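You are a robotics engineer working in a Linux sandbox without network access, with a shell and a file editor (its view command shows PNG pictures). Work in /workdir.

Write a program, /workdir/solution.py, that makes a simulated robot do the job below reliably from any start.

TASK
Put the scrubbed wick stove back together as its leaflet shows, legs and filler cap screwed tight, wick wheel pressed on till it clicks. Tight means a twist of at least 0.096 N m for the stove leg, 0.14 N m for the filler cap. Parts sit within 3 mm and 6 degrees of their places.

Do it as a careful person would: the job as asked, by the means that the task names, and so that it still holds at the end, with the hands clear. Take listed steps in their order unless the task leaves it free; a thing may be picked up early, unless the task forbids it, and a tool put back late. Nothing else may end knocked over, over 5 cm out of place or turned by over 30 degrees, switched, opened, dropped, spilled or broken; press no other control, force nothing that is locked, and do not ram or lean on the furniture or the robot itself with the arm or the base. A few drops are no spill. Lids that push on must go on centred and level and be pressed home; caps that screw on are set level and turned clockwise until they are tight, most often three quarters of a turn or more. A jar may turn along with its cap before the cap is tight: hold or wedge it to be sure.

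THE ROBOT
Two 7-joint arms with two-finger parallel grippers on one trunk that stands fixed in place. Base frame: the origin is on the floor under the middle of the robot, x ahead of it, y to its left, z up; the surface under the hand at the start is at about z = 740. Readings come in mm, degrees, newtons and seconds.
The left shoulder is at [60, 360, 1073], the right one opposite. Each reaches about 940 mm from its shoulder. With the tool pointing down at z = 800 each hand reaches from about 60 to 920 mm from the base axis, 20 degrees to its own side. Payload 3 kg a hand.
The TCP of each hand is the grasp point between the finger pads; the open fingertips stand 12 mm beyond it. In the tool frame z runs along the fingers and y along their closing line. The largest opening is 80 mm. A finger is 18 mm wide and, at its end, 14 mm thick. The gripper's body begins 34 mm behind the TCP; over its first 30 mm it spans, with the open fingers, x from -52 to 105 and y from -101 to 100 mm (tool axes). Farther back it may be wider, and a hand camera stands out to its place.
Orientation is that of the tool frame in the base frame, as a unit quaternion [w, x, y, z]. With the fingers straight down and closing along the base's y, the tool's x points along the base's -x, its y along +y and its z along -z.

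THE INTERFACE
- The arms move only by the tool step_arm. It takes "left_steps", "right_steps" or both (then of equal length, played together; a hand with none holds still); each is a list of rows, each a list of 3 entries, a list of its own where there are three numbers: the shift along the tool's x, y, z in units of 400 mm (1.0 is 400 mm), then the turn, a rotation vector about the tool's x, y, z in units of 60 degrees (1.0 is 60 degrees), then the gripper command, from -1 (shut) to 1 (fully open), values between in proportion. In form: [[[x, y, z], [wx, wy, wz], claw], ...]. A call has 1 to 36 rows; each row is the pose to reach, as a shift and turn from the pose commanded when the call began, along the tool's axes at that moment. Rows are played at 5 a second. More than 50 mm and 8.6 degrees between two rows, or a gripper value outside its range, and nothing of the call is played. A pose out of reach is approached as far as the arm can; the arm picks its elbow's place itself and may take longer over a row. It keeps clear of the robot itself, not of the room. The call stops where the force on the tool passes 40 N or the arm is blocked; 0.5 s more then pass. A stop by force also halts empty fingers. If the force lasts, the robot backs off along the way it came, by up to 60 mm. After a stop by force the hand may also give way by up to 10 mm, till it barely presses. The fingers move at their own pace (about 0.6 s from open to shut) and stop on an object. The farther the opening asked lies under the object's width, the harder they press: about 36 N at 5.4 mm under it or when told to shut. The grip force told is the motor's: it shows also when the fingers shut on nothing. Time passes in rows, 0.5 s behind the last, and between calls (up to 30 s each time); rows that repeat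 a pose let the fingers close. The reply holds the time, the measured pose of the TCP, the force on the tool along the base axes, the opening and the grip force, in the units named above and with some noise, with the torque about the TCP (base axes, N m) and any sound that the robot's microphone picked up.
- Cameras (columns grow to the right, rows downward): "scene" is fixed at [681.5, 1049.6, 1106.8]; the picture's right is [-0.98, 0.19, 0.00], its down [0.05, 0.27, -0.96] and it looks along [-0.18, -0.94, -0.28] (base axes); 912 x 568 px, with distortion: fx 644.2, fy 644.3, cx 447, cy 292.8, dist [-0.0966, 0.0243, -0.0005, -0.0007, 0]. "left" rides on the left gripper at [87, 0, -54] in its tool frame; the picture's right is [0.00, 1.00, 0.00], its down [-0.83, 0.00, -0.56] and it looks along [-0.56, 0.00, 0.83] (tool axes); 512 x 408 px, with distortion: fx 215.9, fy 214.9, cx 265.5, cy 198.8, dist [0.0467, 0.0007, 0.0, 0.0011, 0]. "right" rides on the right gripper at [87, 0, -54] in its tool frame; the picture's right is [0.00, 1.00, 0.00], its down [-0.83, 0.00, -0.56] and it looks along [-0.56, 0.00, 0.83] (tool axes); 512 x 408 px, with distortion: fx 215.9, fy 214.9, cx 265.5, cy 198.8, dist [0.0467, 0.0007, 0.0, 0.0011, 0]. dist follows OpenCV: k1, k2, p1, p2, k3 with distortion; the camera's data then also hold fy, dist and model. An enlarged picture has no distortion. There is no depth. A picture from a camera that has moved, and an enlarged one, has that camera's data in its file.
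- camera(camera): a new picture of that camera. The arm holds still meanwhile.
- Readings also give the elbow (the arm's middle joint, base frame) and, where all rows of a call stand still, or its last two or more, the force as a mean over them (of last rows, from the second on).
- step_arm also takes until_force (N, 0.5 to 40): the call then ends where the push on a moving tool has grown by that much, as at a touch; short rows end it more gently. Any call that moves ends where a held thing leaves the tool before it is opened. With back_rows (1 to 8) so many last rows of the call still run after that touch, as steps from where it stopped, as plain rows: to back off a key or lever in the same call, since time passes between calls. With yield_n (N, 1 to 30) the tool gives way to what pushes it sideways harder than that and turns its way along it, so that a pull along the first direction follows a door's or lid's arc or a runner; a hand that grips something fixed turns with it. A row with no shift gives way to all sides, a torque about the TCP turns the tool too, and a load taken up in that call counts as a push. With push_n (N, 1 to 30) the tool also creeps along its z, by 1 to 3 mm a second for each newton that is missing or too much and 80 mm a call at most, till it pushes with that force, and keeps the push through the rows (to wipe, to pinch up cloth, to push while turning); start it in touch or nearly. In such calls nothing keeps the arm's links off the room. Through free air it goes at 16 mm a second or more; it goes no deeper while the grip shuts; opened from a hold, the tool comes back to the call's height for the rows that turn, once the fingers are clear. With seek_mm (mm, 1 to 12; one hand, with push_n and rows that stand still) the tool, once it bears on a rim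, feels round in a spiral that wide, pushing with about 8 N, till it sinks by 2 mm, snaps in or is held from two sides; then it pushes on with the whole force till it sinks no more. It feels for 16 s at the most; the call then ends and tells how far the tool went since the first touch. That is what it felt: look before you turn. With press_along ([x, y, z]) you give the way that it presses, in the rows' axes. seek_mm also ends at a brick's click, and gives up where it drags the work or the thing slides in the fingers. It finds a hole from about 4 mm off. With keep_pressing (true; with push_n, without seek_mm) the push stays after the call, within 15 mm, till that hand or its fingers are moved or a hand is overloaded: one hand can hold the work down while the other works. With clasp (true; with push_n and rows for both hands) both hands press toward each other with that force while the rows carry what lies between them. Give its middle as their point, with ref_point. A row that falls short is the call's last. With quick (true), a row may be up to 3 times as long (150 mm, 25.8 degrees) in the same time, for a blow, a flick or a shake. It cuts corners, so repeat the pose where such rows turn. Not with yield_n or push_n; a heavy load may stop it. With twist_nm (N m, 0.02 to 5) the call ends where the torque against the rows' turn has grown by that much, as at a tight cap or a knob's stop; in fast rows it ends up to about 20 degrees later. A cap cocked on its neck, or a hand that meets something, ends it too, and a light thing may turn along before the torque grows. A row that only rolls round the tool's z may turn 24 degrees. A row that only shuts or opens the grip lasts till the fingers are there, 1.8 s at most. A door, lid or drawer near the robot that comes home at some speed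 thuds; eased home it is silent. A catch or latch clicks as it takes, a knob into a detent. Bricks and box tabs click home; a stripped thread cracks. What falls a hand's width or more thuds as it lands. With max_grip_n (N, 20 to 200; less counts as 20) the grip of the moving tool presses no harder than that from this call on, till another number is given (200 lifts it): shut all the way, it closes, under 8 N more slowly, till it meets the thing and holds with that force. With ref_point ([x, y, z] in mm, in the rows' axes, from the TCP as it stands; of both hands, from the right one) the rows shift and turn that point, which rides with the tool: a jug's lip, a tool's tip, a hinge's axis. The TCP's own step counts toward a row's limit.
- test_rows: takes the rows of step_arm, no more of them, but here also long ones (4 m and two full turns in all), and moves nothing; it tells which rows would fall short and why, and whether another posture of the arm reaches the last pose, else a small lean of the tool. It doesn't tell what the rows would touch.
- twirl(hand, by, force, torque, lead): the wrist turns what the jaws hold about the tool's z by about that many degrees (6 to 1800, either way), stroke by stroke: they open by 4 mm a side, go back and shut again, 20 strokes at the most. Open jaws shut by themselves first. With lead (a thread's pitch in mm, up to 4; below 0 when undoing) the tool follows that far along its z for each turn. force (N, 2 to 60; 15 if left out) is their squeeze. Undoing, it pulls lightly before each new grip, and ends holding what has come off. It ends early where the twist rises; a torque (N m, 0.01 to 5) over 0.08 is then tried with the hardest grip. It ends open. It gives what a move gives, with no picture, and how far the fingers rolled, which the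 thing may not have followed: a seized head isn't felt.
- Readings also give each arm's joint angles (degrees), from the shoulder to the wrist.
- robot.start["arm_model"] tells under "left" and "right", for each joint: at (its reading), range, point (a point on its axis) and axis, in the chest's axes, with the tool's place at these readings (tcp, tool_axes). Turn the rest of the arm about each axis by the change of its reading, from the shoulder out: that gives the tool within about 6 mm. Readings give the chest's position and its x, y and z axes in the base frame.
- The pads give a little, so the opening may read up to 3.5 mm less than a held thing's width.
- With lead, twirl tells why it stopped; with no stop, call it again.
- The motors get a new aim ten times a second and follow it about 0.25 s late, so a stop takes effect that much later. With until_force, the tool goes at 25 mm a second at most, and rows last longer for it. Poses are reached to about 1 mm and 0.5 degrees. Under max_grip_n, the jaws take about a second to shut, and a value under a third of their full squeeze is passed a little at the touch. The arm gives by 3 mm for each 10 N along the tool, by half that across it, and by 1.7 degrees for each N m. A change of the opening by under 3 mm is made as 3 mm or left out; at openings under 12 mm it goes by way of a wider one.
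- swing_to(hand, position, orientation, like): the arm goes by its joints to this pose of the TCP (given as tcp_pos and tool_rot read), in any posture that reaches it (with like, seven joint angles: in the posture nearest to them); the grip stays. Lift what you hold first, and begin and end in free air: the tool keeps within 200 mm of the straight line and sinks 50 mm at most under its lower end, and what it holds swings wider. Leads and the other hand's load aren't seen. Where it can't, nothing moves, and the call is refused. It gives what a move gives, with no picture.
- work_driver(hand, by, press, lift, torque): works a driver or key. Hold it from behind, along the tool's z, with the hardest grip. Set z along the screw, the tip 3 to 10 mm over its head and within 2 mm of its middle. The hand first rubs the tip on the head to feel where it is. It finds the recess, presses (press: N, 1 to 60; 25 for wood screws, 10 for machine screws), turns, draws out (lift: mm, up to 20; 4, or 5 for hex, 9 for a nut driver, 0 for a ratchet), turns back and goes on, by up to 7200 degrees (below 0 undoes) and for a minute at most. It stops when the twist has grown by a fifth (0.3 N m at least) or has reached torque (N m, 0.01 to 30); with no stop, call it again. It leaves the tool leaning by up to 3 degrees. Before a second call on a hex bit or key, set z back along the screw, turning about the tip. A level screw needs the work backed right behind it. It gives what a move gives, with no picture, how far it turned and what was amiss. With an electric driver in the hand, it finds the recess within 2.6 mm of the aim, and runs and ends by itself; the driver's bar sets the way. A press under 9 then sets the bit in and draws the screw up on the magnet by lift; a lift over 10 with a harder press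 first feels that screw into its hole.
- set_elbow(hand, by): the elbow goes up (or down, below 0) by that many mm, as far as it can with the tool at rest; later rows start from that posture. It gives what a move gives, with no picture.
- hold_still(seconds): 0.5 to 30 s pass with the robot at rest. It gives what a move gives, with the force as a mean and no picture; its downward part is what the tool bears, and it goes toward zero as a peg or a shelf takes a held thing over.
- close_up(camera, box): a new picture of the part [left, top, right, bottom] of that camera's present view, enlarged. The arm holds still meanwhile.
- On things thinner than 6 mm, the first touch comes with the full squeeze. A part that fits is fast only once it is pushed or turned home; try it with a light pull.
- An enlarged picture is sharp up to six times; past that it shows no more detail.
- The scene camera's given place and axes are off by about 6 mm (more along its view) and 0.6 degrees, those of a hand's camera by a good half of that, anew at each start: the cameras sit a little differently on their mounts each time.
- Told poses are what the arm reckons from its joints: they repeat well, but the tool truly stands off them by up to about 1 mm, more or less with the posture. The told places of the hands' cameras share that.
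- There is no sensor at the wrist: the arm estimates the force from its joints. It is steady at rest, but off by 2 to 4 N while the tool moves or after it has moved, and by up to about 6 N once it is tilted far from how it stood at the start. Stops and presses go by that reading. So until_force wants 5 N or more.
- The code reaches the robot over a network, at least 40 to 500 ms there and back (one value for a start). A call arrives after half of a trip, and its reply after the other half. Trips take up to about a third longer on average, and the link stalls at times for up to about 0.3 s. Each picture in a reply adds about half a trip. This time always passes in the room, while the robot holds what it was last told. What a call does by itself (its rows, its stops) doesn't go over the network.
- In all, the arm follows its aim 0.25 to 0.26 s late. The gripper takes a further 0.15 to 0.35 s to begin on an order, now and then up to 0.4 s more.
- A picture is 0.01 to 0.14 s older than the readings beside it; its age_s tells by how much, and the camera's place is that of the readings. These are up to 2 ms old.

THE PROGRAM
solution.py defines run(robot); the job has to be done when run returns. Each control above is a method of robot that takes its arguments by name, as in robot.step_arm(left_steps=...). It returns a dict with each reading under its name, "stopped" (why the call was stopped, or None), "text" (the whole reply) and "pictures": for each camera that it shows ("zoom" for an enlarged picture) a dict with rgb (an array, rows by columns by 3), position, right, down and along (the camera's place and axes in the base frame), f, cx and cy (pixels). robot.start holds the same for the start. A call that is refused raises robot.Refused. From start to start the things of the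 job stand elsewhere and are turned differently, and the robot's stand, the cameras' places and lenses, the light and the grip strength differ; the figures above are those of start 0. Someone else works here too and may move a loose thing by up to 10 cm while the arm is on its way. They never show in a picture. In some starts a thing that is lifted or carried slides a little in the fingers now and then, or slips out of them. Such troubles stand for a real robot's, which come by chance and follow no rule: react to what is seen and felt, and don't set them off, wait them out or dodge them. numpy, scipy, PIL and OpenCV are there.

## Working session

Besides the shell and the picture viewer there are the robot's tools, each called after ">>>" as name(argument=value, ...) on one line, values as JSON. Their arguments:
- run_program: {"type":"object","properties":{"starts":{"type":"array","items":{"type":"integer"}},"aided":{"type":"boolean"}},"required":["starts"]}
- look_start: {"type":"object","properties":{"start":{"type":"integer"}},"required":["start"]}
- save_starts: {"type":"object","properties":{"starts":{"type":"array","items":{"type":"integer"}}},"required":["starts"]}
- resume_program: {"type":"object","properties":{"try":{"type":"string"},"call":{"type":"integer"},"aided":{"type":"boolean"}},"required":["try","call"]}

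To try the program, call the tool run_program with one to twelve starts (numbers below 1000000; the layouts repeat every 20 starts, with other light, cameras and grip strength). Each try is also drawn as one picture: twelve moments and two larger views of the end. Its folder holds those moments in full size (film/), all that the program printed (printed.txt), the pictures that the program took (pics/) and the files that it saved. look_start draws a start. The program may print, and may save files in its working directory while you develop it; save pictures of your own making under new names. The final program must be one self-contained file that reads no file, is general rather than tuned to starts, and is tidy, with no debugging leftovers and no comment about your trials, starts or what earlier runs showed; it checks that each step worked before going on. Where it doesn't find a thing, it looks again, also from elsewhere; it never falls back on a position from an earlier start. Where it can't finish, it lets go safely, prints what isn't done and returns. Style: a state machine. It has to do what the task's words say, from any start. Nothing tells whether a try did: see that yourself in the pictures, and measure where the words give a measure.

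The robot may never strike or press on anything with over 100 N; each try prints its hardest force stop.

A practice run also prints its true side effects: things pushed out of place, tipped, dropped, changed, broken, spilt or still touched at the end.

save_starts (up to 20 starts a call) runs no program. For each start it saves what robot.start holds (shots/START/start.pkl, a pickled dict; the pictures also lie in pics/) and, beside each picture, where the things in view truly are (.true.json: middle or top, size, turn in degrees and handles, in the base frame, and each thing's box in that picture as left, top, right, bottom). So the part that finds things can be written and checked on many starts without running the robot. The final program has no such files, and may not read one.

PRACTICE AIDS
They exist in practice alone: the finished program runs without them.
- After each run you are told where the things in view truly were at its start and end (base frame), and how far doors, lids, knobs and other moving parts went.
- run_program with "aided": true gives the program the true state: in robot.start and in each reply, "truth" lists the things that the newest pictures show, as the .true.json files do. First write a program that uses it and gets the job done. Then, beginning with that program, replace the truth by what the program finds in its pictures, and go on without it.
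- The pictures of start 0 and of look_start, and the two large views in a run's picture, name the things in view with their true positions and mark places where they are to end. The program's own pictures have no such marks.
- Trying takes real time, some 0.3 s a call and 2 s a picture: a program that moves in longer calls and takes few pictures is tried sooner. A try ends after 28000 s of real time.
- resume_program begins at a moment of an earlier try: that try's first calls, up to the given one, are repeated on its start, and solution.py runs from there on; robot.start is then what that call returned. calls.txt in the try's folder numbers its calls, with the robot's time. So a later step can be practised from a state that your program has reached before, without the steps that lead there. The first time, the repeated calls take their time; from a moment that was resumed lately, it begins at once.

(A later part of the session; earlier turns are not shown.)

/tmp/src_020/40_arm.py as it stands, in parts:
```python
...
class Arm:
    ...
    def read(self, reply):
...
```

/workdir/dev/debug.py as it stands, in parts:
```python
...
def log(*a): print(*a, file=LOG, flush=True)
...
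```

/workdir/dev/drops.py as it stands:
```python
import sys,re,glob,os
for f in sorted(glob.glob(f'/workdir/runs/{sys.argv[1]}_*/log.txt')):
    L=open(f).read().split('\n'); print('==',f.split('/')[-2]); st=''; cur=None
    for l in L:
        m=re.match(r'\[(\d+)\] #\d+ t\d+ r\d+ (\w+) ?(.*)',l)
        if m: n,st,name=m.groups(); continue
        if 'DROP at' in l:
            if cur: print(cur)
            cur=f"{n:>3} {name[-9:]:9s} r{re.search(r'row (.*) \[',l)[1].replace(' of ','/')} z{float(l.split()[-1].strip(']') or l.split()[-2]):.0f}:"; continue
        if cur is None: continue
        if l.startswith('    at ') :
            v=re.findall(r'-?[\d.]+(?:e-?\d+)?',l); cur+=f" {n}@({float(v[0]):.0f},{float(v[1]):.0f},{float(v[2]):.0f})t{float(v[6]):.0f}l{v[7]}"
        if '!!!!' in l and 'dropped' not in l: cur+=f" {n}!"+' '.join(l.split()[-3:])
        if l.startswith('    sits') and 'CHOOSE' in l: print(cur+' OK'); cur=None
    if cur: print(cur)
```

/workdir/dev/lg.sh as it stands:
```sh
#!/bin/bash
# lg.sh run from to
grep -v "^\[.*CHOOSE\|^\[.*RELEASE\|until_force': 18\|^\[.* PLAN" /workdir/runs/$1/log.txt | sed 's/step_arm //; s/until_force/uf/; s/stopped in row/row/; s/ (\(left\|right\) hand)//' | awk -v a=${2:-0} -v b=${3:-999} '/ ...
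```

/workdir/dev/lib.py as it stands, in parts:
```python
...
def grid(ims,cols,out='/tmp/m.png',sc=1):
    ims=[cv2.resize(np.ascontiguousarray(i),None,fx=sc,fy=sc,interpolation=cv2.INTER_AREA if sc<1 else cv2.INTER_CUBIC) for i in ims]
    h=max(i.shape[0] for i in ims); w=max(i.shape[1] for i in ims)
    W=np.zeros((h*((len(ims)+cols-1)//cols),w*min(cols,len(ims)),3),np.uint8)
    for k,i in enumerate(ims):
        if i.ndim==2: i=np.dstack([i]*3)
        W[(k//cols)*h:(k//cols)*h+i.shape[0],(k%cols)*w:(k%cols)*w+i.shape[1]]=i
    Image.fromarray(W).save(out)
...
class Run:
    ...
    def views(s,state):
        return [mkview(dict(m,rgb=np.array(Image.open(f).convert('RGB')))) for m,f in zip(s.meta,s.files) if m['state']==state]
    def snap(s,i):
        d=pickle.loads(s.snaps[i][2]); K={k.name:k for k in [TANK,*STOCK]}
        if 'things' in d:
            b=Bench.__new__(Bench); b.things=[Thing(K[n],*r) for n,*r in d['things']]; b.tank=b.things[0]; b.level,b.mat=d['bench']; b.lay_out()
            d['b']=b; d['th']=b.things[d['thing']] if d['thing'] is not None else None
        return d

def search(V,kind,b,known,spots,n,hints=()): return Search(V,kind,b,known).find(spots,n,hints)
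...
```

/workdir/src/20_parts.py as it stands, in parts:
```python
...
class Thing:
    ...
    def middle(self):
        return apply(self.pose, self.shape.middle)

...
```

```bash
cd /workdir; W=230 dev/lg.sh 021_start44 95 145 | cut -c1-230
```

```text
[96] #607 t1466 r2973 LOCATE wick holder
    at [474.79  94.67 759.63] by [-0.28 -0.31  0.94] tilt 0.0 like 0.96 7s
    left cost 2.7 yaw -10>-10 lean 0>0 home True -> PICK
[98] #612 t1474 r2988 PICK wick holder
    last look [0.95 0.42 0.  ] width 10.6 joints [ 25.  22.   7. 138.  -7.  21.  28.]
[99] #620 t1496 r3005 CARRY wick holder
    #623 in hand: shift [0.08 0.18 0.09] turn [-0.17 -0.15  0.  ] support 0.83
    stove True [0.98 0.27] yaw 0.56 support 0.95
[100] #623 t1500 r3011 SEAT wick holder
    #626 in hand: shift [ 0.32  0.05 -0.08] turn [-0.08  0.47 -0.  ] support 0.87
    stove True [ 0.13 -0.19] yaw 0.55 support 0.97
    #628 {'uf': 7} p[572.8, -36.9, 839.3] F[-0.3, -1.3, 0.3] w10.6 
    left 0.4 side [0.28 0.52] F [-0.3 -1.3  0.3]
[102] #630 t1510 r3029 VERIFY wick holder
    #634 set_elbow {'hand': 'left', 'by': 10.86} p[577.7, -35.1, 939.0] F[0.3, 0.4, -1.1] w23.7 
    stove True [-0.48  0.19] yaw 0.61 support 0.98
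    sits [-32.3   18.38  51.2 ] tilt 0.0 support 0.94 CHOOSE
[104] #635 t1519 r3039 LOCATE wick holder
    #637 set_elbow {'hand': 'left', 'by': 8.45} p[635.2, 123.8, 943.0] F[2.1, 0.0, -0.8] w79.8 
    at [606.8  114.22 769.63] by [-1.13  0.23  0.94] tilt 0.0 like 0.75 11s
    left cost 2.4 yaw -66>-69 lean 0>0 home True -> PICK
[106] #641 t1529 r3054 PICK wick holder
    last look [ 0.69 -0.18 -0.  ] width 10.6 joints [ 11.  33.  13. 115. -13.  33. -34.]
[107] #649 t1548 r3083 CARRY wick holder
    #652 in hand: shift [-0.14  0.06 -0.17] turn [-0.14  0.02  0.  ] support 0.88
    stove True [ 0.29 -0.42] yaw 0.62 support 0.97
[108] #652 t1554 r3094 SEAT wick holder
    #655 in hand: shift [ 0.07 -0.08  0.15] turn [ 0.23  0.01 -0.  ] support 0.83
    stove True [ 0.03 -0.15] yaw 0.60 support 0.98
    #657 {'uf': 7} p[572.4, -74.2, 838.9] F[1.2, -1.3, -0.7] w10.6 
    left 0.0 side [-0.16 -0.03] F [ 1.2 -1.3 -0.7]
[110] #659 t1565 r3113 VERIFY wick holder
    #663 set_elbow {'hand': 'left', 'by': 19.8} p[578.4, -76.5, 940.0] F[-1.0, -0.9, -1.0] w23.7 
    stove True [-0.56  0.44] yaw 0.52 support 0.95
    sits [-31.87 -18.81  51.  ] tilt 0.0 support 0.92 CHOOSE
[112] #664 t1573 r3124 LOCATE wick holder
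    #666 set_elbow {'hand': 'left', 'by': 12.22} p[674.6, 187.3, 940.8] F[0.5, 0.7, 0.8] w79.8 
    at [582.19 187.7  769.63] by [-1.37  0.68  1.09] tilt 0.0 like 0.89 10s
    left cost 3.6 yaw -31>-29 lean 0>0 home True -> PICK
[114] #670 t1582 r3138 PICK wick holder
    last look [ 0.34  0.11 -0.  ] width 10.6 joints [  8.  26.  10. 126. -10.  28.  -6.]
[115] #678 t1602 r3169 CARRY wick holder
    #681 in hand: shift [-0.37  0.34 -0.2 ] turn [-0.6  -0.11  0.  ] support 0.88
    stove True [ 0.28 -0.03] yaw 0.60 support 0.99
[116] #681 t1607 r3176 SEAT wick holder
    #684 in hand: shift [ 0.16 -0.01  0.07] turn [-0.07  0.24  0.  ] support 0.85
    stove True [0.13 0.12] yaw 0.62 support 0.97
    #686 {'uf': 7} p[636.0, -36.3, 844.1] F[1.0, -1.6, -1.4] w10.6 
    left 0.3 side [-0.18  0.27] F [ 1.  -1.6 -1.4]
[118] #688 t1618 r3196 VERIFY wick holder
    #692 set_elbow {'hand': 'left', 'by': 15.54} p[641.7, -34.8, 940.1] F[1.3, -0.7, -1.9] w23.7 
    stove True [-0.51 -0.14] yaw 0.55 support 0.94
    sits [31.81 18.67 51.36] tilt 0.0 support 0.96 CHOOSE
[120] #693 t1627 r3207 LOCATE wick holder
    at [530.22 187.75 769.63] by [-0.85  0.53  1.78] tilt 1.5 like 0.81 9s
    left cost 5.0 yaw -63>-109 lean 14>15 home True -> PICK
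[122] #698 t1634 r3220 PICK wick holder
    last look [ 0.1  -0.68 -0.  ] width 10.6 joints [ 24.  24.  -2. 128. -12.  39. -31.]
[123] #706 t1654 r3249 CARRY wick holder
    DROP at row 6 of 15 [588.   45.8 869.7]
  !!!! dropped
[124] #709 t1660 r3257 RECOVER wick holder
    #711 {'uf': 25} p[588.6, 45.6, 930.3] F[1.4, -1.4, -0.3] w6.0 
[125] #711 t1665 r3263 SURVEY 
    #727 set_elbow {'hand': 'left', 'by': 10.36} p[451.0, 365.8, 1278.1] F[0.9, -0.6, -0.2] w79.9 
    stove True [0.   0.09] yaw 0.47 support 0.88
    #757 set_elbow {'hand': 'right', 'by': 8.24} p[449.6, -474.5, 1280.4] F[1.4, 0.4, -1.3] w79.9 
    stove True [ 0.11 -0.06] yaw 0.49 support 0.88
    p plate [755, 301, 756] 0 l0.87; jacket [691, -313, 798] 0 l0.82; t stand [799, -406, 764] 0 l0.89;  trough [575, -255, 760] 0 l0.87;  sleeve [752, 307, 786] 0 l0.59;  sleeve [769, -94, 784] 0 l0.76; preader [612, -378, 761] 0
[127] #771 t1779 r3516 LOCATE wick holder
    #775 set_elbow {'hand': 'left', 'by': 16.58} p[646.1, 41.6, 944.0] F[1.0, -1.9, 0.4] w79.9 
    at [548.77  78.75 755.74] by [-0.31  0.61 -0.15] tilt 90.5 like 0.92 38s
[130] #776 t1820 r3554 LOCATE wick holder
    at [499.3  185.81 755.73] by [-0.79  0.49  0.63] tilt 89.6 like 0.88 10s
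[133] #780 t1828 r3564 LOCATE wick holder
    at [508.61 278.76 755.69] by [-0.55 -0.1   0.3 ] tilt 90.3 like 0.96 10s
    #786 set_elbow {'hand': 'left', 'by': 12.19} p[449.1, 364.2, 1279.7] F[0.3, -2.3, 0.0] w79.9 
    right cost 19.9 yaw 42>120 lean 30>30 home False -> PICK
[135] #787 t1862 r3611 PICK wick holder
    #789 set_elbow {'hand': 'right', 'by': 10.46} p[501.1, 268.2, 934.8] F[-0.5, -0.8, -1.5] w21.7 
    last look [ 0.09  0.52 -0.  ] width 10.5 joints [ 58.  53.  -5.  91. -21.   8.  34.]
[136] #796 t1885 r3640 CARRY wick holder
    #798 set_elbow {'hand': 'right', 'by': 72.89} p[548.2, -436.1, 835.0] F[1.1, -1.1, -3.7] w10.5 
  !!!! the wick holder does not show in the hand
[137] #800 t1898 r3662 RECOVER wick holder
[138] #800 t1898 r3662 CARRY wick holder
    #802 set_elbow {'hand': 'right', 'by': 14.28} p[497.4, 269.2, 933.5] F[-0.1, -0.6, -1.3] w10.5 
    #804 in hand: shift [2.38 0.05 4.96] turn [-0.05 -0.69  0.  ] support 0.59
[139] #804 t1908 r3679 SEAT wick holder
    #807 in hand: shift [-0.23  0.13 -0.1 ] turn [-0.34 -0.32 -0.  ] support 0.54
    #809 {'uf': 7} p[497.0, 269.1, 769.5] F[1.5, 0.9, -1.6] w10.5 
    left -0.9 side [-0.76  0.17] F [ 1.5  0.9 -1.6]
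[141] #811 t1924 r3704 LOCATE wick holder
    at [506.61 279.27 755.79] by [-2.    0.51  0.09] tilt 90.7 like 0.79 21s
    right cost 16.7 yaw 42>120 lean 29>30 home False -> PICK
[143] #816 t1930 r3786 PICK wick holder
    last look [-0.49  0.2  -0.  ] width 10.4 joints [ 61.  53.  -7.  92. -14.   8.  30.]
[144] #824 t1974 r3804 CARRY wick holder
    #826 set_elbow {'hand': 'right', 'by': 61.95} p[548.7, -437.1, 835.3] F[1.8, 0.3, -2.8] w10.4 
    #828 in hand: shift [ 1.81 -0.15  2.78] turn [0.35 0.43 0.  ] support 0.55
[145] #828 t1987 r3822 SEAT wick holder
    #831 in hand: shift [ 0.04 -0.05  0.02] turn [ 0.    0.01 -0.  ] support 0.64
    #833 {'uf': 7} p[548.2, -436.9, 770.0] F[1.0, -1.6, -1.5] w10.2 
    left 0.6 side [-0.15  0.19] F [ 1.  -1.6 -1.5]
```

```bash
cd /workdir; ls runs/021_start40/pics | sed -n 1,3p; ls runs/021_start40/pics | wc -l; sed -n '/^65[5-9] \|^66[0-2] /p' runs/021_start40/all.txt | cut -c1-250; cat /tmp/p12.py; cat dev/lib.py
```

```text
000_left.json
000_left.png
000_right.json
1552
655 step_arm left 4 {} t 1654.5 real 4025 [519.3, 230.1, 782.2] [0.2, -1.1, -0.4] [0.32, 0.0, 0.02] 10.7 [10.6, 22.8, 4.2, 140.3, -5.4, 17.0, -21.7] None
656 step_arm left 7 {'until_force': 18} t 1656.6 real 4031 [519.0, 230.3, 807.0] [-1.7, -1.1, -0.8] [0.22, -0.19, -0.2] 10.7 [9.9, 18.7, 5.1, 141.2, -4.6, 20.1, -22.3] None
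657 step_arm left 12 {} t 1659.8 real 4039 [587.0, 25.9, 875.6] [-1.1, 0.4, -1.0] [-0.02, -0.1, -0.1] 10.7 [23.1, 27.9, 9.7, 111.0, -6.7, 41.5, -3.4] None
658 step_arm left 3 {'until_force': 12} t 1661.1 real 4049 [587.0, 26.5, 868.3] [0.1, -0.5, 0.9] [0.12, -0.06, 0.14] 10.7 [23.4, 28.8, 9.4, 110.6, -7.1, 41.4, -3.1] None
660 step_arm left 2 {'until_force': 12} t 1662.8 real 4061 [587.0, 26.6, 868.5] [0.1, -0.5, 0.8] [0.09, -0.08, 0.16] 10.7 [23.4, 28.8, 9.4, 110.6, -7.1, 41.4, -3.1] None
661 step_arm left 3 {'until_force': 12} t 1664.3 real 4070 [589.3, 25.7, 865.5] [0.2, 1.3, 0.8] [-0.1, -0.01, -0.03] 10.7 [23.7, 29.6, 9.2, 109.6, -7.4, 42.2, -2.5] stopped in row 3 (left hand): the force on the tool changed by as much as was asked; 
662 step_arm left 11 {} t 1667.3 real 4082 [519.5, 229.5, 844.1] [0.6, -1.4, -0.2] [0.2, -0.07, -0.03] 10.7 [9.3, 13.0, 6.2, 141.3, -4.9, 26.3, -21.7] None
exec(open('/workdir/dev/lib.py').read())
# last-look / in-hand pictures with the believed pose
ims=[]
for a in sys.argv[1:]:
    run,i=a.split(':'); i=int(i); R=Run(run if '_' in run else os.environ.get('RUN','020')+'_start'+run); d=R.snap(i); th=d['th']; O=d['b'].others(th)
    for v in R.views(i)[:1]:
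        seen=fit([v],th.shape,th.pose,(1.5,1.5,0,0,0,0),2.5,pose(th.middle),O)
        print(a,R.snaps[i][1],th.kind.name,th.middle,round(th.tilt),'support',support([v],th.shape,seen,O,.8),len(v.outline(th.shape,seen,O)[0]))
        g=((v.rgb/255.)**.6*255).astype(np.uint8); ims+=[g,overlay(v,[(th.shape,seen)],g.copy())]
grid(ims,4,sc=.68)
import glob,pickle,json,sys,time
from PIL import Image
for f in sorted(glob.glob('/workdir/src/*.py')): exec(compile(open(f).read(),f,'exec'))
np.set_printoptions(precision=2,suppress=True,linewidth=170)
def mkview(d): return View(d,d['tool'],d['mount'],d['opening'],d.get('white',np.ones(3,np.float32)))
def load(s):
    D=pickle.load(open(f'/workdir/dev/sv/{s}.pkl','rb'))
    D={k:[mkview(d) for d in x] if isinstance(x,list) else x for k,x in D.items()}
    for side in('left','right'):
        w=white_of(D['survey'+side])
        for v in D['survey'+side]+D['cal'+side]: v.white=w
    return D
def truth(s): return json.load(open(f'/workdir/shots/{s%20}/pics/000_scene.true.json'))['things']
def grid(ims,cols,out='/tmp/m.png',sc=1):
    ims=[cv2.resize(np.ascontiguousarray(i),None,fx=sc,fy=sc,interpolation=cv2.INTER_AREA if sc<1 else cv2.INTER_CUBIC) for i in ims]
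    h=max(i.shape[0] for i in ims); w=max(i.shape[1] for i in ims)
    W=np.zeros((h*((len(ims)+cols-1)//cols),w*min(cols,len(ims)),3),np.uint8)
    for k,i in enumerate(ims):
        if i.ndim==2: i=np.dstack([i]*3)
        W[(k//cols)*h:(k//cols)*h+i.shape[0],(k%cols)*w:(k%cols)*w+i.shape[1]]=i
    Image.fromarray(W).save(out)
def overlay(v,items,im=None):
    im=v.rgb.copy() if im is None else im
    for shape,T in items:
        for u in v.outline(shape,T)[1]: cv2.circle(im,(int(u[0]*8),int(u[1]*8)),5,(255,0,255),-1,cv2.LINE_AA,3)
    return im
import os
class Run:
    def __init__(s,name):
        s.meta,s.snaps=pickle.load(open(f'/workdir/runs/{name}/meta.pkl','rb'))
        s.files=sorted(glob.glob(f'/workdir/runs/{name}/pics/*zoom.png'),key=lambda f:int(os.path.basename(f).split('_')[0]))
        s.files=s.files[-len(s.meta):] if len(s.files)>=len(s.meta) else s.files
    def views(s,state):
        return [mkview(dict(m,rgb=np.array(Image.open(f).convert('RGB')))) for m,f in zip(s.meta,s.files) if m['state']==state]
    def snap(s,i):
        d=pickle.loads(s.snaps[i][2]); K={k.name:k for k in [TANK,*STOCK]}
        if 'things' in d:
            b=Bench.__new__(Bench); b.things=[Thing(K[n],*r) for n,*r in d['things']]; b.tank=b.things[0]; b.level,b.mat=d['bench']; b.lay_out()
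            d['b']=b; d['th']=b.things[d['thing']] if d['thing'] is not None else None
        return d

def search(V,kind,b,known,spots,n,hints=()): return Search(V,kind,b,known).find(spots,n,hints)
def locate(V,b,th):
    S=Search(V,th.kind,b,b.others(th)); best=S.settle(th.pose)
    if best.likeness<SURE or best.tilt>5: best=S.polish(max([best]+S.find(grid_over(th.middle-24,th.middle+24,2),1),key=lambda s:s.likeness))
    return best
```

```bash
cd /workdir; cat > /tmp/q1.py <<'E'
exec(open('/workdir/dev/lib.py').read())
R=Run('021_start40')
ims=[]
for i in (84,87,88):
    for v in R.views(i): ims.append(((v.rgb/255.)**.7*255).astype(np.uint8))
d=R.snap(85); print([(t.kind.name,t.middle.round(1)) for t in d['b'].things if t.seated]); print(d['move']['target'], d['move']['held'])
grid(ims,3,sc=1)
E
python /tmp/q1.py
```

```text
[('tank', array([555. ,  45.4, 786. ])), ('fuel strainer', array([472.1,  46.3, 816.1])), ('filler cap', array([472. ,  46.1, 819. ]))]
[[  0.76   0.65   0.   586.92]
 [ -0.65   0.76  -0.    26.7 ]
 [ -0.     0.     1.   806.96]
 [  0.     0.     0.     1.  ]] [[-1.   -0.01  0.01  0.42]
 [-0.01  1.    0.   -0.04]
 [-0.01  0.   -1.   32.61]
 [ 0.    0.    0.    1.  ]]
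```

View /tmp/m.png

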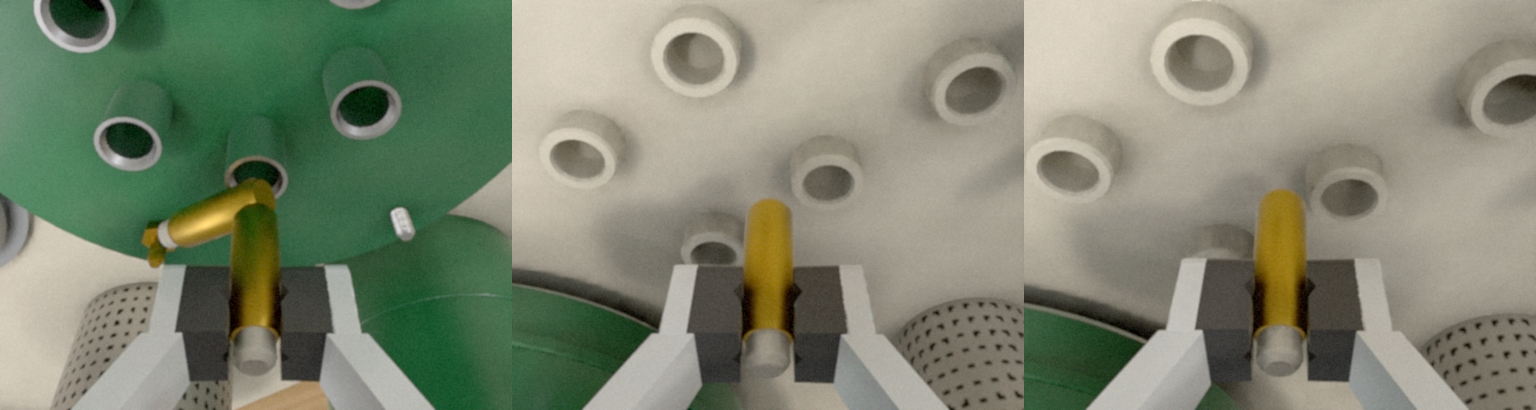

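```bash
cd /workdir; for r in 020 021; do python dev/drops.py $r | grep -i "jacket\|sleeve\|plate\|stand\|trough\|spreader" | cut -c1-200; done
```

```text
138 ck trough r0/14 z881: 142@(475,-255,762)t0l0.96 OK
142 ck trough r3/16 z939: 146@(446,-206,762)t0l0.97 OK
198 ow sleeve r2/16 z987: 202@(794,-57,768)t90l0.88 208@(625,-206,778)t90l0.75 214@(542,-264,784)t0l0.83 OK
225 de sleeve r7/15 z1045: 229@(670,97,785)t0l0.72 OK
240 jacket    r12/16 z1068: 244@(605,354,810)t6l0.87 OK
255  spreader r14/20 z996: 259@(488,-210,764)t150l0.99 260!the flame spreader 262!UP flame spreader 264@(615,417,757)t0l0.93
267 top plate r20/22 z988: 271@(510,16,953)t5l0.72 OK
282 pot stand r4/22 z1004: 286@(641,-421,765)t0l0.93 OK
178 ck trough r5/13 z937: 182@(468,-185,761)t0l0.94 OK
234 ow sleeve r5/14 z1043: 238@(689,-36,784)t0l0.78 OK
249 de sleeve r8/22 z1046: 252!to be seen 254!UP wide sleeve 256@(704,-152,797)t0l0.95
259 jacket    r8/16 z1068: 263@(659,-124,797)t0l0.91 OK
274  spreader r0/19 z885: 278@(404,-334,761)t0l0.99 OK
289 top plate r9/22 z986: 293@(645,274,756)t0l0.90 OK
304 pot stand r20/24 z1004: 308@(669,-241,776)t6l0.42 310!stand has moved 314@(669,-242,782)t0l0.71 316!the pot stand 320@(669,-241,775)t6l0.43 322!stand has moved 326@(669,-242,783)t0l0.62 328!the po
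114 ck trough r0/12 z881: 118@(426,-205,762)t0l0.95 OK
135 ck trough r8/14 z938: 139@(444,-124,804)t46l0.95 145@(470,-256,762)t0l0.93 OK
211 ow sleeve r10/14 z1044: 215@(590,60,778)t90l0.83 217@(630,124,786)t0l0.70 223@(621,365,786)t0l0.75 226@(589,58,778)t90l0.46 232@(542,205,785)t0l0.76 OK
243 de sleeve r6/21 z1044: 247@(622,366,786)t0l0.72 OK
258 jacket    r1/15 z985: 262@(626,-149,798)t0l0.82 OK
273  spreader r9/20 z1002: 276!to be seen 278!UP flame spreader 280@(480,-275,757)t0l0.85
283 top plate r4/17 z987: 287@(481,-275,757)t0l0.88 OK
298 pot stand r6/22 z1006: 302@(659,-380,766)t0l0.83 OK
135 ck trough r6/12 z939: 139@(537,-85,797)t36l0.95 OK
191 ow sleeve r10/16 z1045: 195@(718,-7,779)t89l0.68 196!the narrow sleeve 198!UP narrow sleeve 200@(728,173,786)t0l0.75
203 de sleeve r6/15 z1044: 207@(732,167,786)t0l0.74 OK
218 jacket    r11/15 z1068: 222@(830,-143,802)t94l0.89 223!take the jacket 225!GIVE UP jacket 227@(719,436,757)t0l0.88
230 top plate r4/22 z986: 234@(722,435,757)t0l0.91 OK
245 pot stand r5/21 z1003: 249@(694,-331,766)t0l0.90 OK
144 ck trough r12/14 z940: 148@(550,-92,846)t32l0.93 OK
113 ck trough r7/12 z939: 115!arm fell short 117!arm fell short 119!arm fell short 121!arm fell short
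133 ck trough r7/13 z940: 137@(468,-139,794)t35l0.69 143@(580,-294,763)t0l0.96 OK
195 ow sleeve r13/15 z1047: 199@(596,134,780)t90l0.89 200!the narrow sleeve 202!UP narrow sleeve 204@(681,125,787)t0l0.80
207 de sleeve r4/15 z1045: 211@(682,123,787)t0l0.72 OK
222 jacket    r5/15 z1070: 226@(676,-142,799)t0l0.84 OK
249 top plate r7/19 z988: 253@(619,292,758)t0l0.87 OK
264 pot stand r15/23 z1004: 268@(582,-180,767)t0l0.57 270!stand has moved 274@(576,-177,767)t0l0.91 OK
126 ck trough r12/14 z938: 128!arm fell short 130!arm fell short 132!arm fell short 134!arm fell short
174 ck trough r1/11 z867: 178@(527,-153,762)t0l0.98 OK
146 ck trough r7/11 z883: 150@(482,-185,797)t36l0.97 156@(520,-304,762)t0l0.96 OK
161 ck trough r11/13 z881: 165@(512,-35,854)t0l0.95 OK
219 ow sleeve r8/16 z1038: 223@(489,-152,835)t0l0.85 231!into its place 236!where it was 240@(523,-208,778)t89l0.83 242@(599,-191,785)t0l0.72 248@(550,-412,785)t0l0.69 251@(523,-208,778)t89l0.86 257@(
263 de sleeve r2/20 z870: 267@(546,-367,785)t0l0.73 OK
278 jacket    r12/16 z1064: 281!to be seen 283!GIVE UP jacket 285@(627,354,756)t0l0.91
288 top plate r17/24 z985: 292@(523,83,831)t46l0.85 298!in the hand 303@(524,85,826)t43l0.85 307!hand met something 312@(549,98,794)t21l0.84 316!in the hand 318!in the hand
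124 ck trough r2/11 z880: 128@(429,-183,761)t0l0.91 134@(541,175,761)t0l0.95 OK
204 ow sleeve r2/17 z981: 208@(613,-35,784)t0l0.81 OK
219 de sleeve r6/17 z977: 223@(587,92,785)t0l0.71 OK
234 jacket    r9/17 z1046: 238@(577,-170,808)t90l0.95 239!take the jacket 241!GIVE UP jacket 243@(422,-328,762)t0l0.94
246  spreader r12/19 z996: 250@(417,-218,762)t0l0.95 OK
261 top plate r1/23 z817: 265@(576,363,756)t0l0.91 OK
276 pot stand r7/23 z917: 280@(559,-250,765)t0l0.92 OK
178 ck trough r7/14 z883: 182@(586,-103,792)t29l0.91 188@(561,-184,762)t0l0.98 190!trough has moved 194@(540,-235,762)t0l0.97 OK
246 ow sleeve r14/18 z997: 250@(593,44,875)t34l0.64 256@(529,386,785)t0l0.73 OK
267 de sleeve r10/16 z1040: 271@(756,185,786)t0l0.75 OK
282 jacket    r5/16 z1028: 286@(676,-65,821)t29l0.91 OK
297  spreader r5/21 z913: 301@(482,-180,763)t0l0.94 OK
312 top plate r4/22 z865: 316@(684,350,758)t0l0.90 OK
327 pot stand r15/21 z1002: 331@(648,-176,784)t0l0.71 333!the pot stand 337@(647,-176,784)t0l0.72 339!the pot stand 343@(647,-177,784)t0l0.70 345!the pot stand 349@(648,-176,784)t0l0.71 351!the pot st
```

```bash
cd /workdir; ls runs | tr '\n' ' '; echo; grep -H -i "left the tool\|slipped\|leaves\|thud" runs/0{0,1}*/log.txt | cut -c1-220 | head -40
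```

```text
002_start1 003_start0 004_start0 005_start0 006_start0 007_start0 007_start5 008_start1 008_start10 008_start2 008_start3 008_start4 008_start6 008_start7 008_start8 008_start9 009_start11 009_start12 009_start13 009_start14 009_start15 009_start16 009_start17 009_start18 009_start19 010_start0 011_start0 012_start0 013_start0 014_start21 014_start23 014_start25 014_start27 014_start28 014_start30 014_start32 014_start35 014_start39 015_start0 015_start4 016_start0 016_start4 017_start0 017_start3 017_start5 017_start8 018_start100 018_start101 018_start103 018_start105 018_start107 018_start108 019_start102 019_start104 019_start106 019_start109 019_start110 019_start112 019_start115 019_start119 019_start123 019_start128 020_start20 020_start22 020_start24 020_start26 020_start29 020_start31 020_start33 020_start34 020_start36 020_start37 020_start38 020_start45 021_start40 021_start42 021_start44 021_start47 021_start51 021_start54 
runs/017_start8/log.txt:    #286 step_arm {} p[683.2, -142.3, 986.5] F[0.8, 1.3, 0.9] w0.0 stopped in row 5 (right hand): the held thing left the tool
runs/017_start8/log.txt:  !!!! stopped in row 5 (right hand): the held thing left the tool; the commanded pose is now the measured one
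runs/018_start101/log.txt:    #654 step_arm {} p[595.3, -222.1, 994.9] F[0.1, 0.7, 0.4] w0.0 heard: thud | stopped in row 15 (right hand): the held thing left the tool
runs/018_start101/log.txt:  !!!! stopped in row 15 (right hand): the held thing left the tool; the commanded pose is now the measured one
runs/018_start101/log.txt:    #702 step_arm {} p[590.1, -315.7, 881.1] F[1.2, -0.3, -1.2] w0.0 stopped in row 4 (right hand): the held thing left the tool
runs/018_start101/log.txt:  !!!! stopped in row 4 (right hand): the held thing left the tool; the commanded pose is now the measured one
runs/018_start101/log.txt:    #753 step_arm {} p[583.1, -325.1, 987.2] F[1.8, 0.1, 0.0] w0.0 stopped in row 7 (right hand): the held thing left the tool
runs/018_start101/log.txt:  !!!! stopped in row 7 (right hand): the held thing left the tool; the commanded pose is now the measured one
runs/018_start107/log.txt:    #633 step_arm {'until_force': 18} p[732.2, -360.5, 790.2] F[0.4, 0.3, -1.7] w0.0 stopped in row 6 (right hand): the held thing left the tool
runs/018_start107/log.txt:  !!!! stopped in row 6 (right hand): the held thing left the tool; the commanded pose is now the measured one
runs/019_start112/log.txt:    #538 step_arm {} p[722.8, 79.7, 961.9] F[-1.0, -0.9, 0.8] w0.0 stopped in row 5 (left hand): the held thing left the tool
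runs/019_start112/log.txt:  !!!! stopped in row 5 (left hand): the held thing left the tool; the commanded pose is now the measured one
runs/019_start115/log.txt:    #648 step_arm {} p[595.9, 145.8, 986.8] F[1.1, 0.8, 0.3] w11.4 stopped in row 17 (left hand): the held thing left the tool
runs/019_start115/log.txt:  !!!! stopped in row 17 (left hand): the held thing left the tool; the commanded pose is now the measured one
runs/019_start123/log.txt:    #507 step_arm {} p[477.8, -441.2, 763.9] F[-1.0, -1.0, 0.0] w10.8 stopped in row 1 (right hand): the held thing left the tool
runs/019_start123/log.txt:  !!!! stopped in row 1 (right hand): the held thing left the tool; the commanded pose is now the measured onegrep: runs/00*/log.txt: No such file or directory
```

```bash
cd /workdir; cat > /tmp/q2.py <<'E'
import re,glob,collections
L=collections.defaultdict(list)
for f in sorted(glob.glob('/workdir/runs/019*/log.txt')+glob.glob('/workdir/runs/021*/log.txt')):
    cur=None
    for l in open(f):
        m=re.match(r'\[(\d+)\].* LOCATE (.*)',l)
        if m: cur=(m[2].strip(),f.split('/')[3][4:]+':'+m[1])
        m=re.search(r'tilt (\S+) like (\S+)',l)
        if m and cur: L[cur[0]].append((float(m[2]),cur[1],round(float(m[1]))))
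for k,v in L.items(): v.sort(); print(k,len(v),[x for x in v if x[0]<0.62][:14], 'median',v[len(v)//2][0])
E
python /tmp/q2.py
```

```text
fuel strainer 26 [] median 0.92
wick wheel 29 [(0.4, 'start47:62', 88), (0.41, 'start44:25', 112), (0.44, 'start44:51', 106), (0.46, 'start44:40', 96), (0.53, 'start40:25', 111), (0.56, 'start47:47', 126)] median 0.84
filler cap 31 [] median 0.94
wick holder 147 [] median 0.92
wick trough 38 [] median 0.96
leg 79 [(0.41, 'start42:193', 69), (0.41, 'start42:214', 0), (0.46, 'start42:223', 68), (0.51, 'start109:115', 0), (0.57, 'start109:102', 0), (0.6, 'start109:83', 0)] median 0.78
narrow sleeve 25 [(0.4, 'start104:112', 18), (0.42, 'start112:123', 0), (0.43, 'start119:133', 0), (0.44, 'start106:118', 0), (0.45, 'start104:121', 0), (0.46, 'start102:123', 0), (0.49, 'start102:112', 90), (0.57, 'start109:154', 0), (0.59, 'start110:123', 0), (0.59, 'start123:157', 0), (0.61, 'start115:126', 0)] median 0.72
jacket 19 [] median 0.86
wide sleeve 29 [(0.57, 'start110:131', 0), (0.59, 'start106:132', 0), (0.59, 'start112:131', 0), (0.6, 'start123:165', 1), (0.61, 'start102:131', 0)] median 0.7
flame spreader 14 [] median 0.94
top plate 19 [] median 0.9
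pot stand 18 [] median 0.82
```

```bash
cd /workdir; cp -r src /tmp/src_021; cat dev/ed.py; cat dev/build.py; cat dev/tp1.py; cat dev/tloc.py; cat dev/tsv.py
```

```text
import os
def sub(f,a,b):
    f='/workdir/'+(f if '/' in f else 'src/'+f); s=open(f).read(); assert s.count(a)==1,(f,a,s.count(a)); open(f,'w').write(s.replace(a,b))
import sys,glob,pickle,base64,zlib
src=''.join(open(f).read() for f in sorted(glob.glob('/workdir/src/*.py')))
if len(sys.argv)>1 and sys.argv[1]=='final': open('/workdir/solution.py','w').write(src); sys.exit()
dbg=open('/workdir/dev/debug.py').read()
import os
if os.environ.get('SKIP'): dbg=dbg.replace('SKIP = []','SKIP = '+repr(os.environ['SKIP'].split(',')))
if os.environ.get('LIMIT'): dbg=dbg.replace('LIMIT = 3','LIMIT = '+os.environ['LIMIT'])
if os.environ.get('DROPS'): dbg=dbg.replace('DROPS = {}','DROPS = {k.name: 2 if k in (HOLDER, LEG) else 1 for k in STOCK}' if os.environ['DROPS']=='all' else 'DROPS = '+os.environ['DROPS'])
if len(sys.argv)>2:
    n,name,blob=pickle.load(open(sys.argv[1]+'/meta.pkl','rb'))[1][int(sys.argv[2])]
    dbg=dbg.replace('RESUME = None',f'RESUME = ({n},{name!r},{base64.b64encode(zlib.compress(blob))!r})'); print('resume at call',n,name)
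open('/workdir/solution.py','w').write(src+dbg)
# tp1.py run:snap(survey)[:kind] -> search + plan offline ; run:snap(PLAN) -> plan
exec(open('/workdir/dev/tplan.py').read().split("if __name__")[0]); exec(open('/workdir/dev/tsv.py').read().split("if __name__")[0])
def assembly(run,i):
    R=Run(run); d=R.snap(i); A=Assembly(FakeRobot(int(run.split('start')[1]))); A.bench=d['b']; A.tank=d['b'].tank.pose
    A.todo=[replace(next(s for s in LEAFLET if s.kind.name==n),spots=sp) for n,sp in d['todo']]; A.thing=d['th']; A.arm=A.arms[d['arm']]
    for a,x in zip(A.arms,d['arms']): a.can_follow=lambda g:True; a.chain.__dict__.update(x[5])
    A.use=lambda arm:setattr(A,'arm',arm); return A,R
def show(A):
    for _ in range(5):
        th=A.thing; A.site=Site(A.bench,th); t0=time.time()
        try: st=A.plan()
        except Trouble as e: print('  !!',e,th.middle.round(),round(th.tilt),'%.0fs'%(time.time()-t0)); return
        m=A.move
        if st is not State.PICK: print('  ->',st,A.thing.kind.name,A.thing.middle.round()); continue
        print(f'  {th.kind.name:14s} {th.middle.round()} tilt {th.tilt:3.0f} {m.arm.side[0]} cost {m.cost:4.1f} w{m.width:.0f} yaw {yaw_of(m.grasp):4.0f}>{yaw_of(m.release):4.0f} lean {lean_of(m.grasp):2.0f}>{lean_of(m.release):2.0f} {"HOME" if m.homeward else "REST "+str(m.target[:2,3].round())} {time.time()-t0:.1f}s')
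        if m.homeward: return
        th.pose=m.target
if __name__=='__main__':
  for a in sys.argv[1:]:
    run,i,*name=a.split(':'); i=int(i); A,R=assembly(run,i); print(a)
    if R.snaps[i][1]=='SURVEY':
        A,R=assembly(run,i+1); kind=A.step.kind; b=A.bench; b.things=[t for t in b.things if t.seated or t.kind is not kind]
        f=search(survey_views(R,i)[:14],kind,b,b.things,b.spots(np.clip(kind.shape.radius/6,2.5,4.5)),len(A.step.spots))[:len(A.step.spots)]; b.things+=f; A.thing=f[-1]
    show(A)
exec(open('/workdir/dev/lib.py').read())
for a in sys.argv[1:]:
    run,i=a.split(':'); i=int(i); R=Run(run if '_' in run else os.environ.get('RUN','020')+'_start'+run); d=R.snap(i); th=R.snap(i+1)['th']; V=R.views(i)[:2]; t0=time.time()
    p=locate(V,d['b'],d['th'])
    print(a,th.kind.name,th.middle,th.pose[:3,2],'%.2f'%th.likeness,'->',p.middle,p.pose[:3,2],'%.2f'%p.likeness,'%.0fs'%(time.time()-t0))
# tsv.py run:snap[:kind] ... -> repeats a survey's search offline
exec(open('/workdir/dev/lib.py').read())
def survey_views(R,i):
    V=R.views(i)
    for k in range(0,len(V),7):
        w=white_of(V[k:k+7])
        for v in V[k:k+7]: v.white=w
    return V
if __name__=='__main__':
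  ims=[]
  for a in sys.argv[1:]:
    run,i,*name=a.split(':'); i=int(i); R=Run(run); d=R.snap(i+1); b=d['b']; V=survey_views(R,i)[:int(os.environ.get('NV',14))]
    kind=R.snap(i)['th'].kind if not name else [k for k in STOCK if k.name.endswith(name[0])][0]
    order=list(STOCK); b.things=[t for t in b.things if t.seated or order.index(t.kind)<order.index(kind)]
    n=STOCK[kind]-sum(t.kind is kind for t in b.things); t0=time.time()
    f=search(V,kind,b,b.things,b.spots(np.clip(kind.shape.radius/6,2.5,4.5)),n)
    print(a,kind.name,'%.0fs'%(time.time()-t0),[(g.middle.round().astype(int).tolist(),round(g.tilt),round(g.likeness,2)) for g in f[:n+2]])
    if f:
        g=f[min(n,len(f))-1]
        for v in sorted(V,key=lambda v:np.linalg.norm(v.project(g.middle)-(256,204)))[:2]: ims+=[overlay(v,[(g.shape,g.pose)])]
  if ims: grid(ims,min(4,len(ims)),sc=.68)
```

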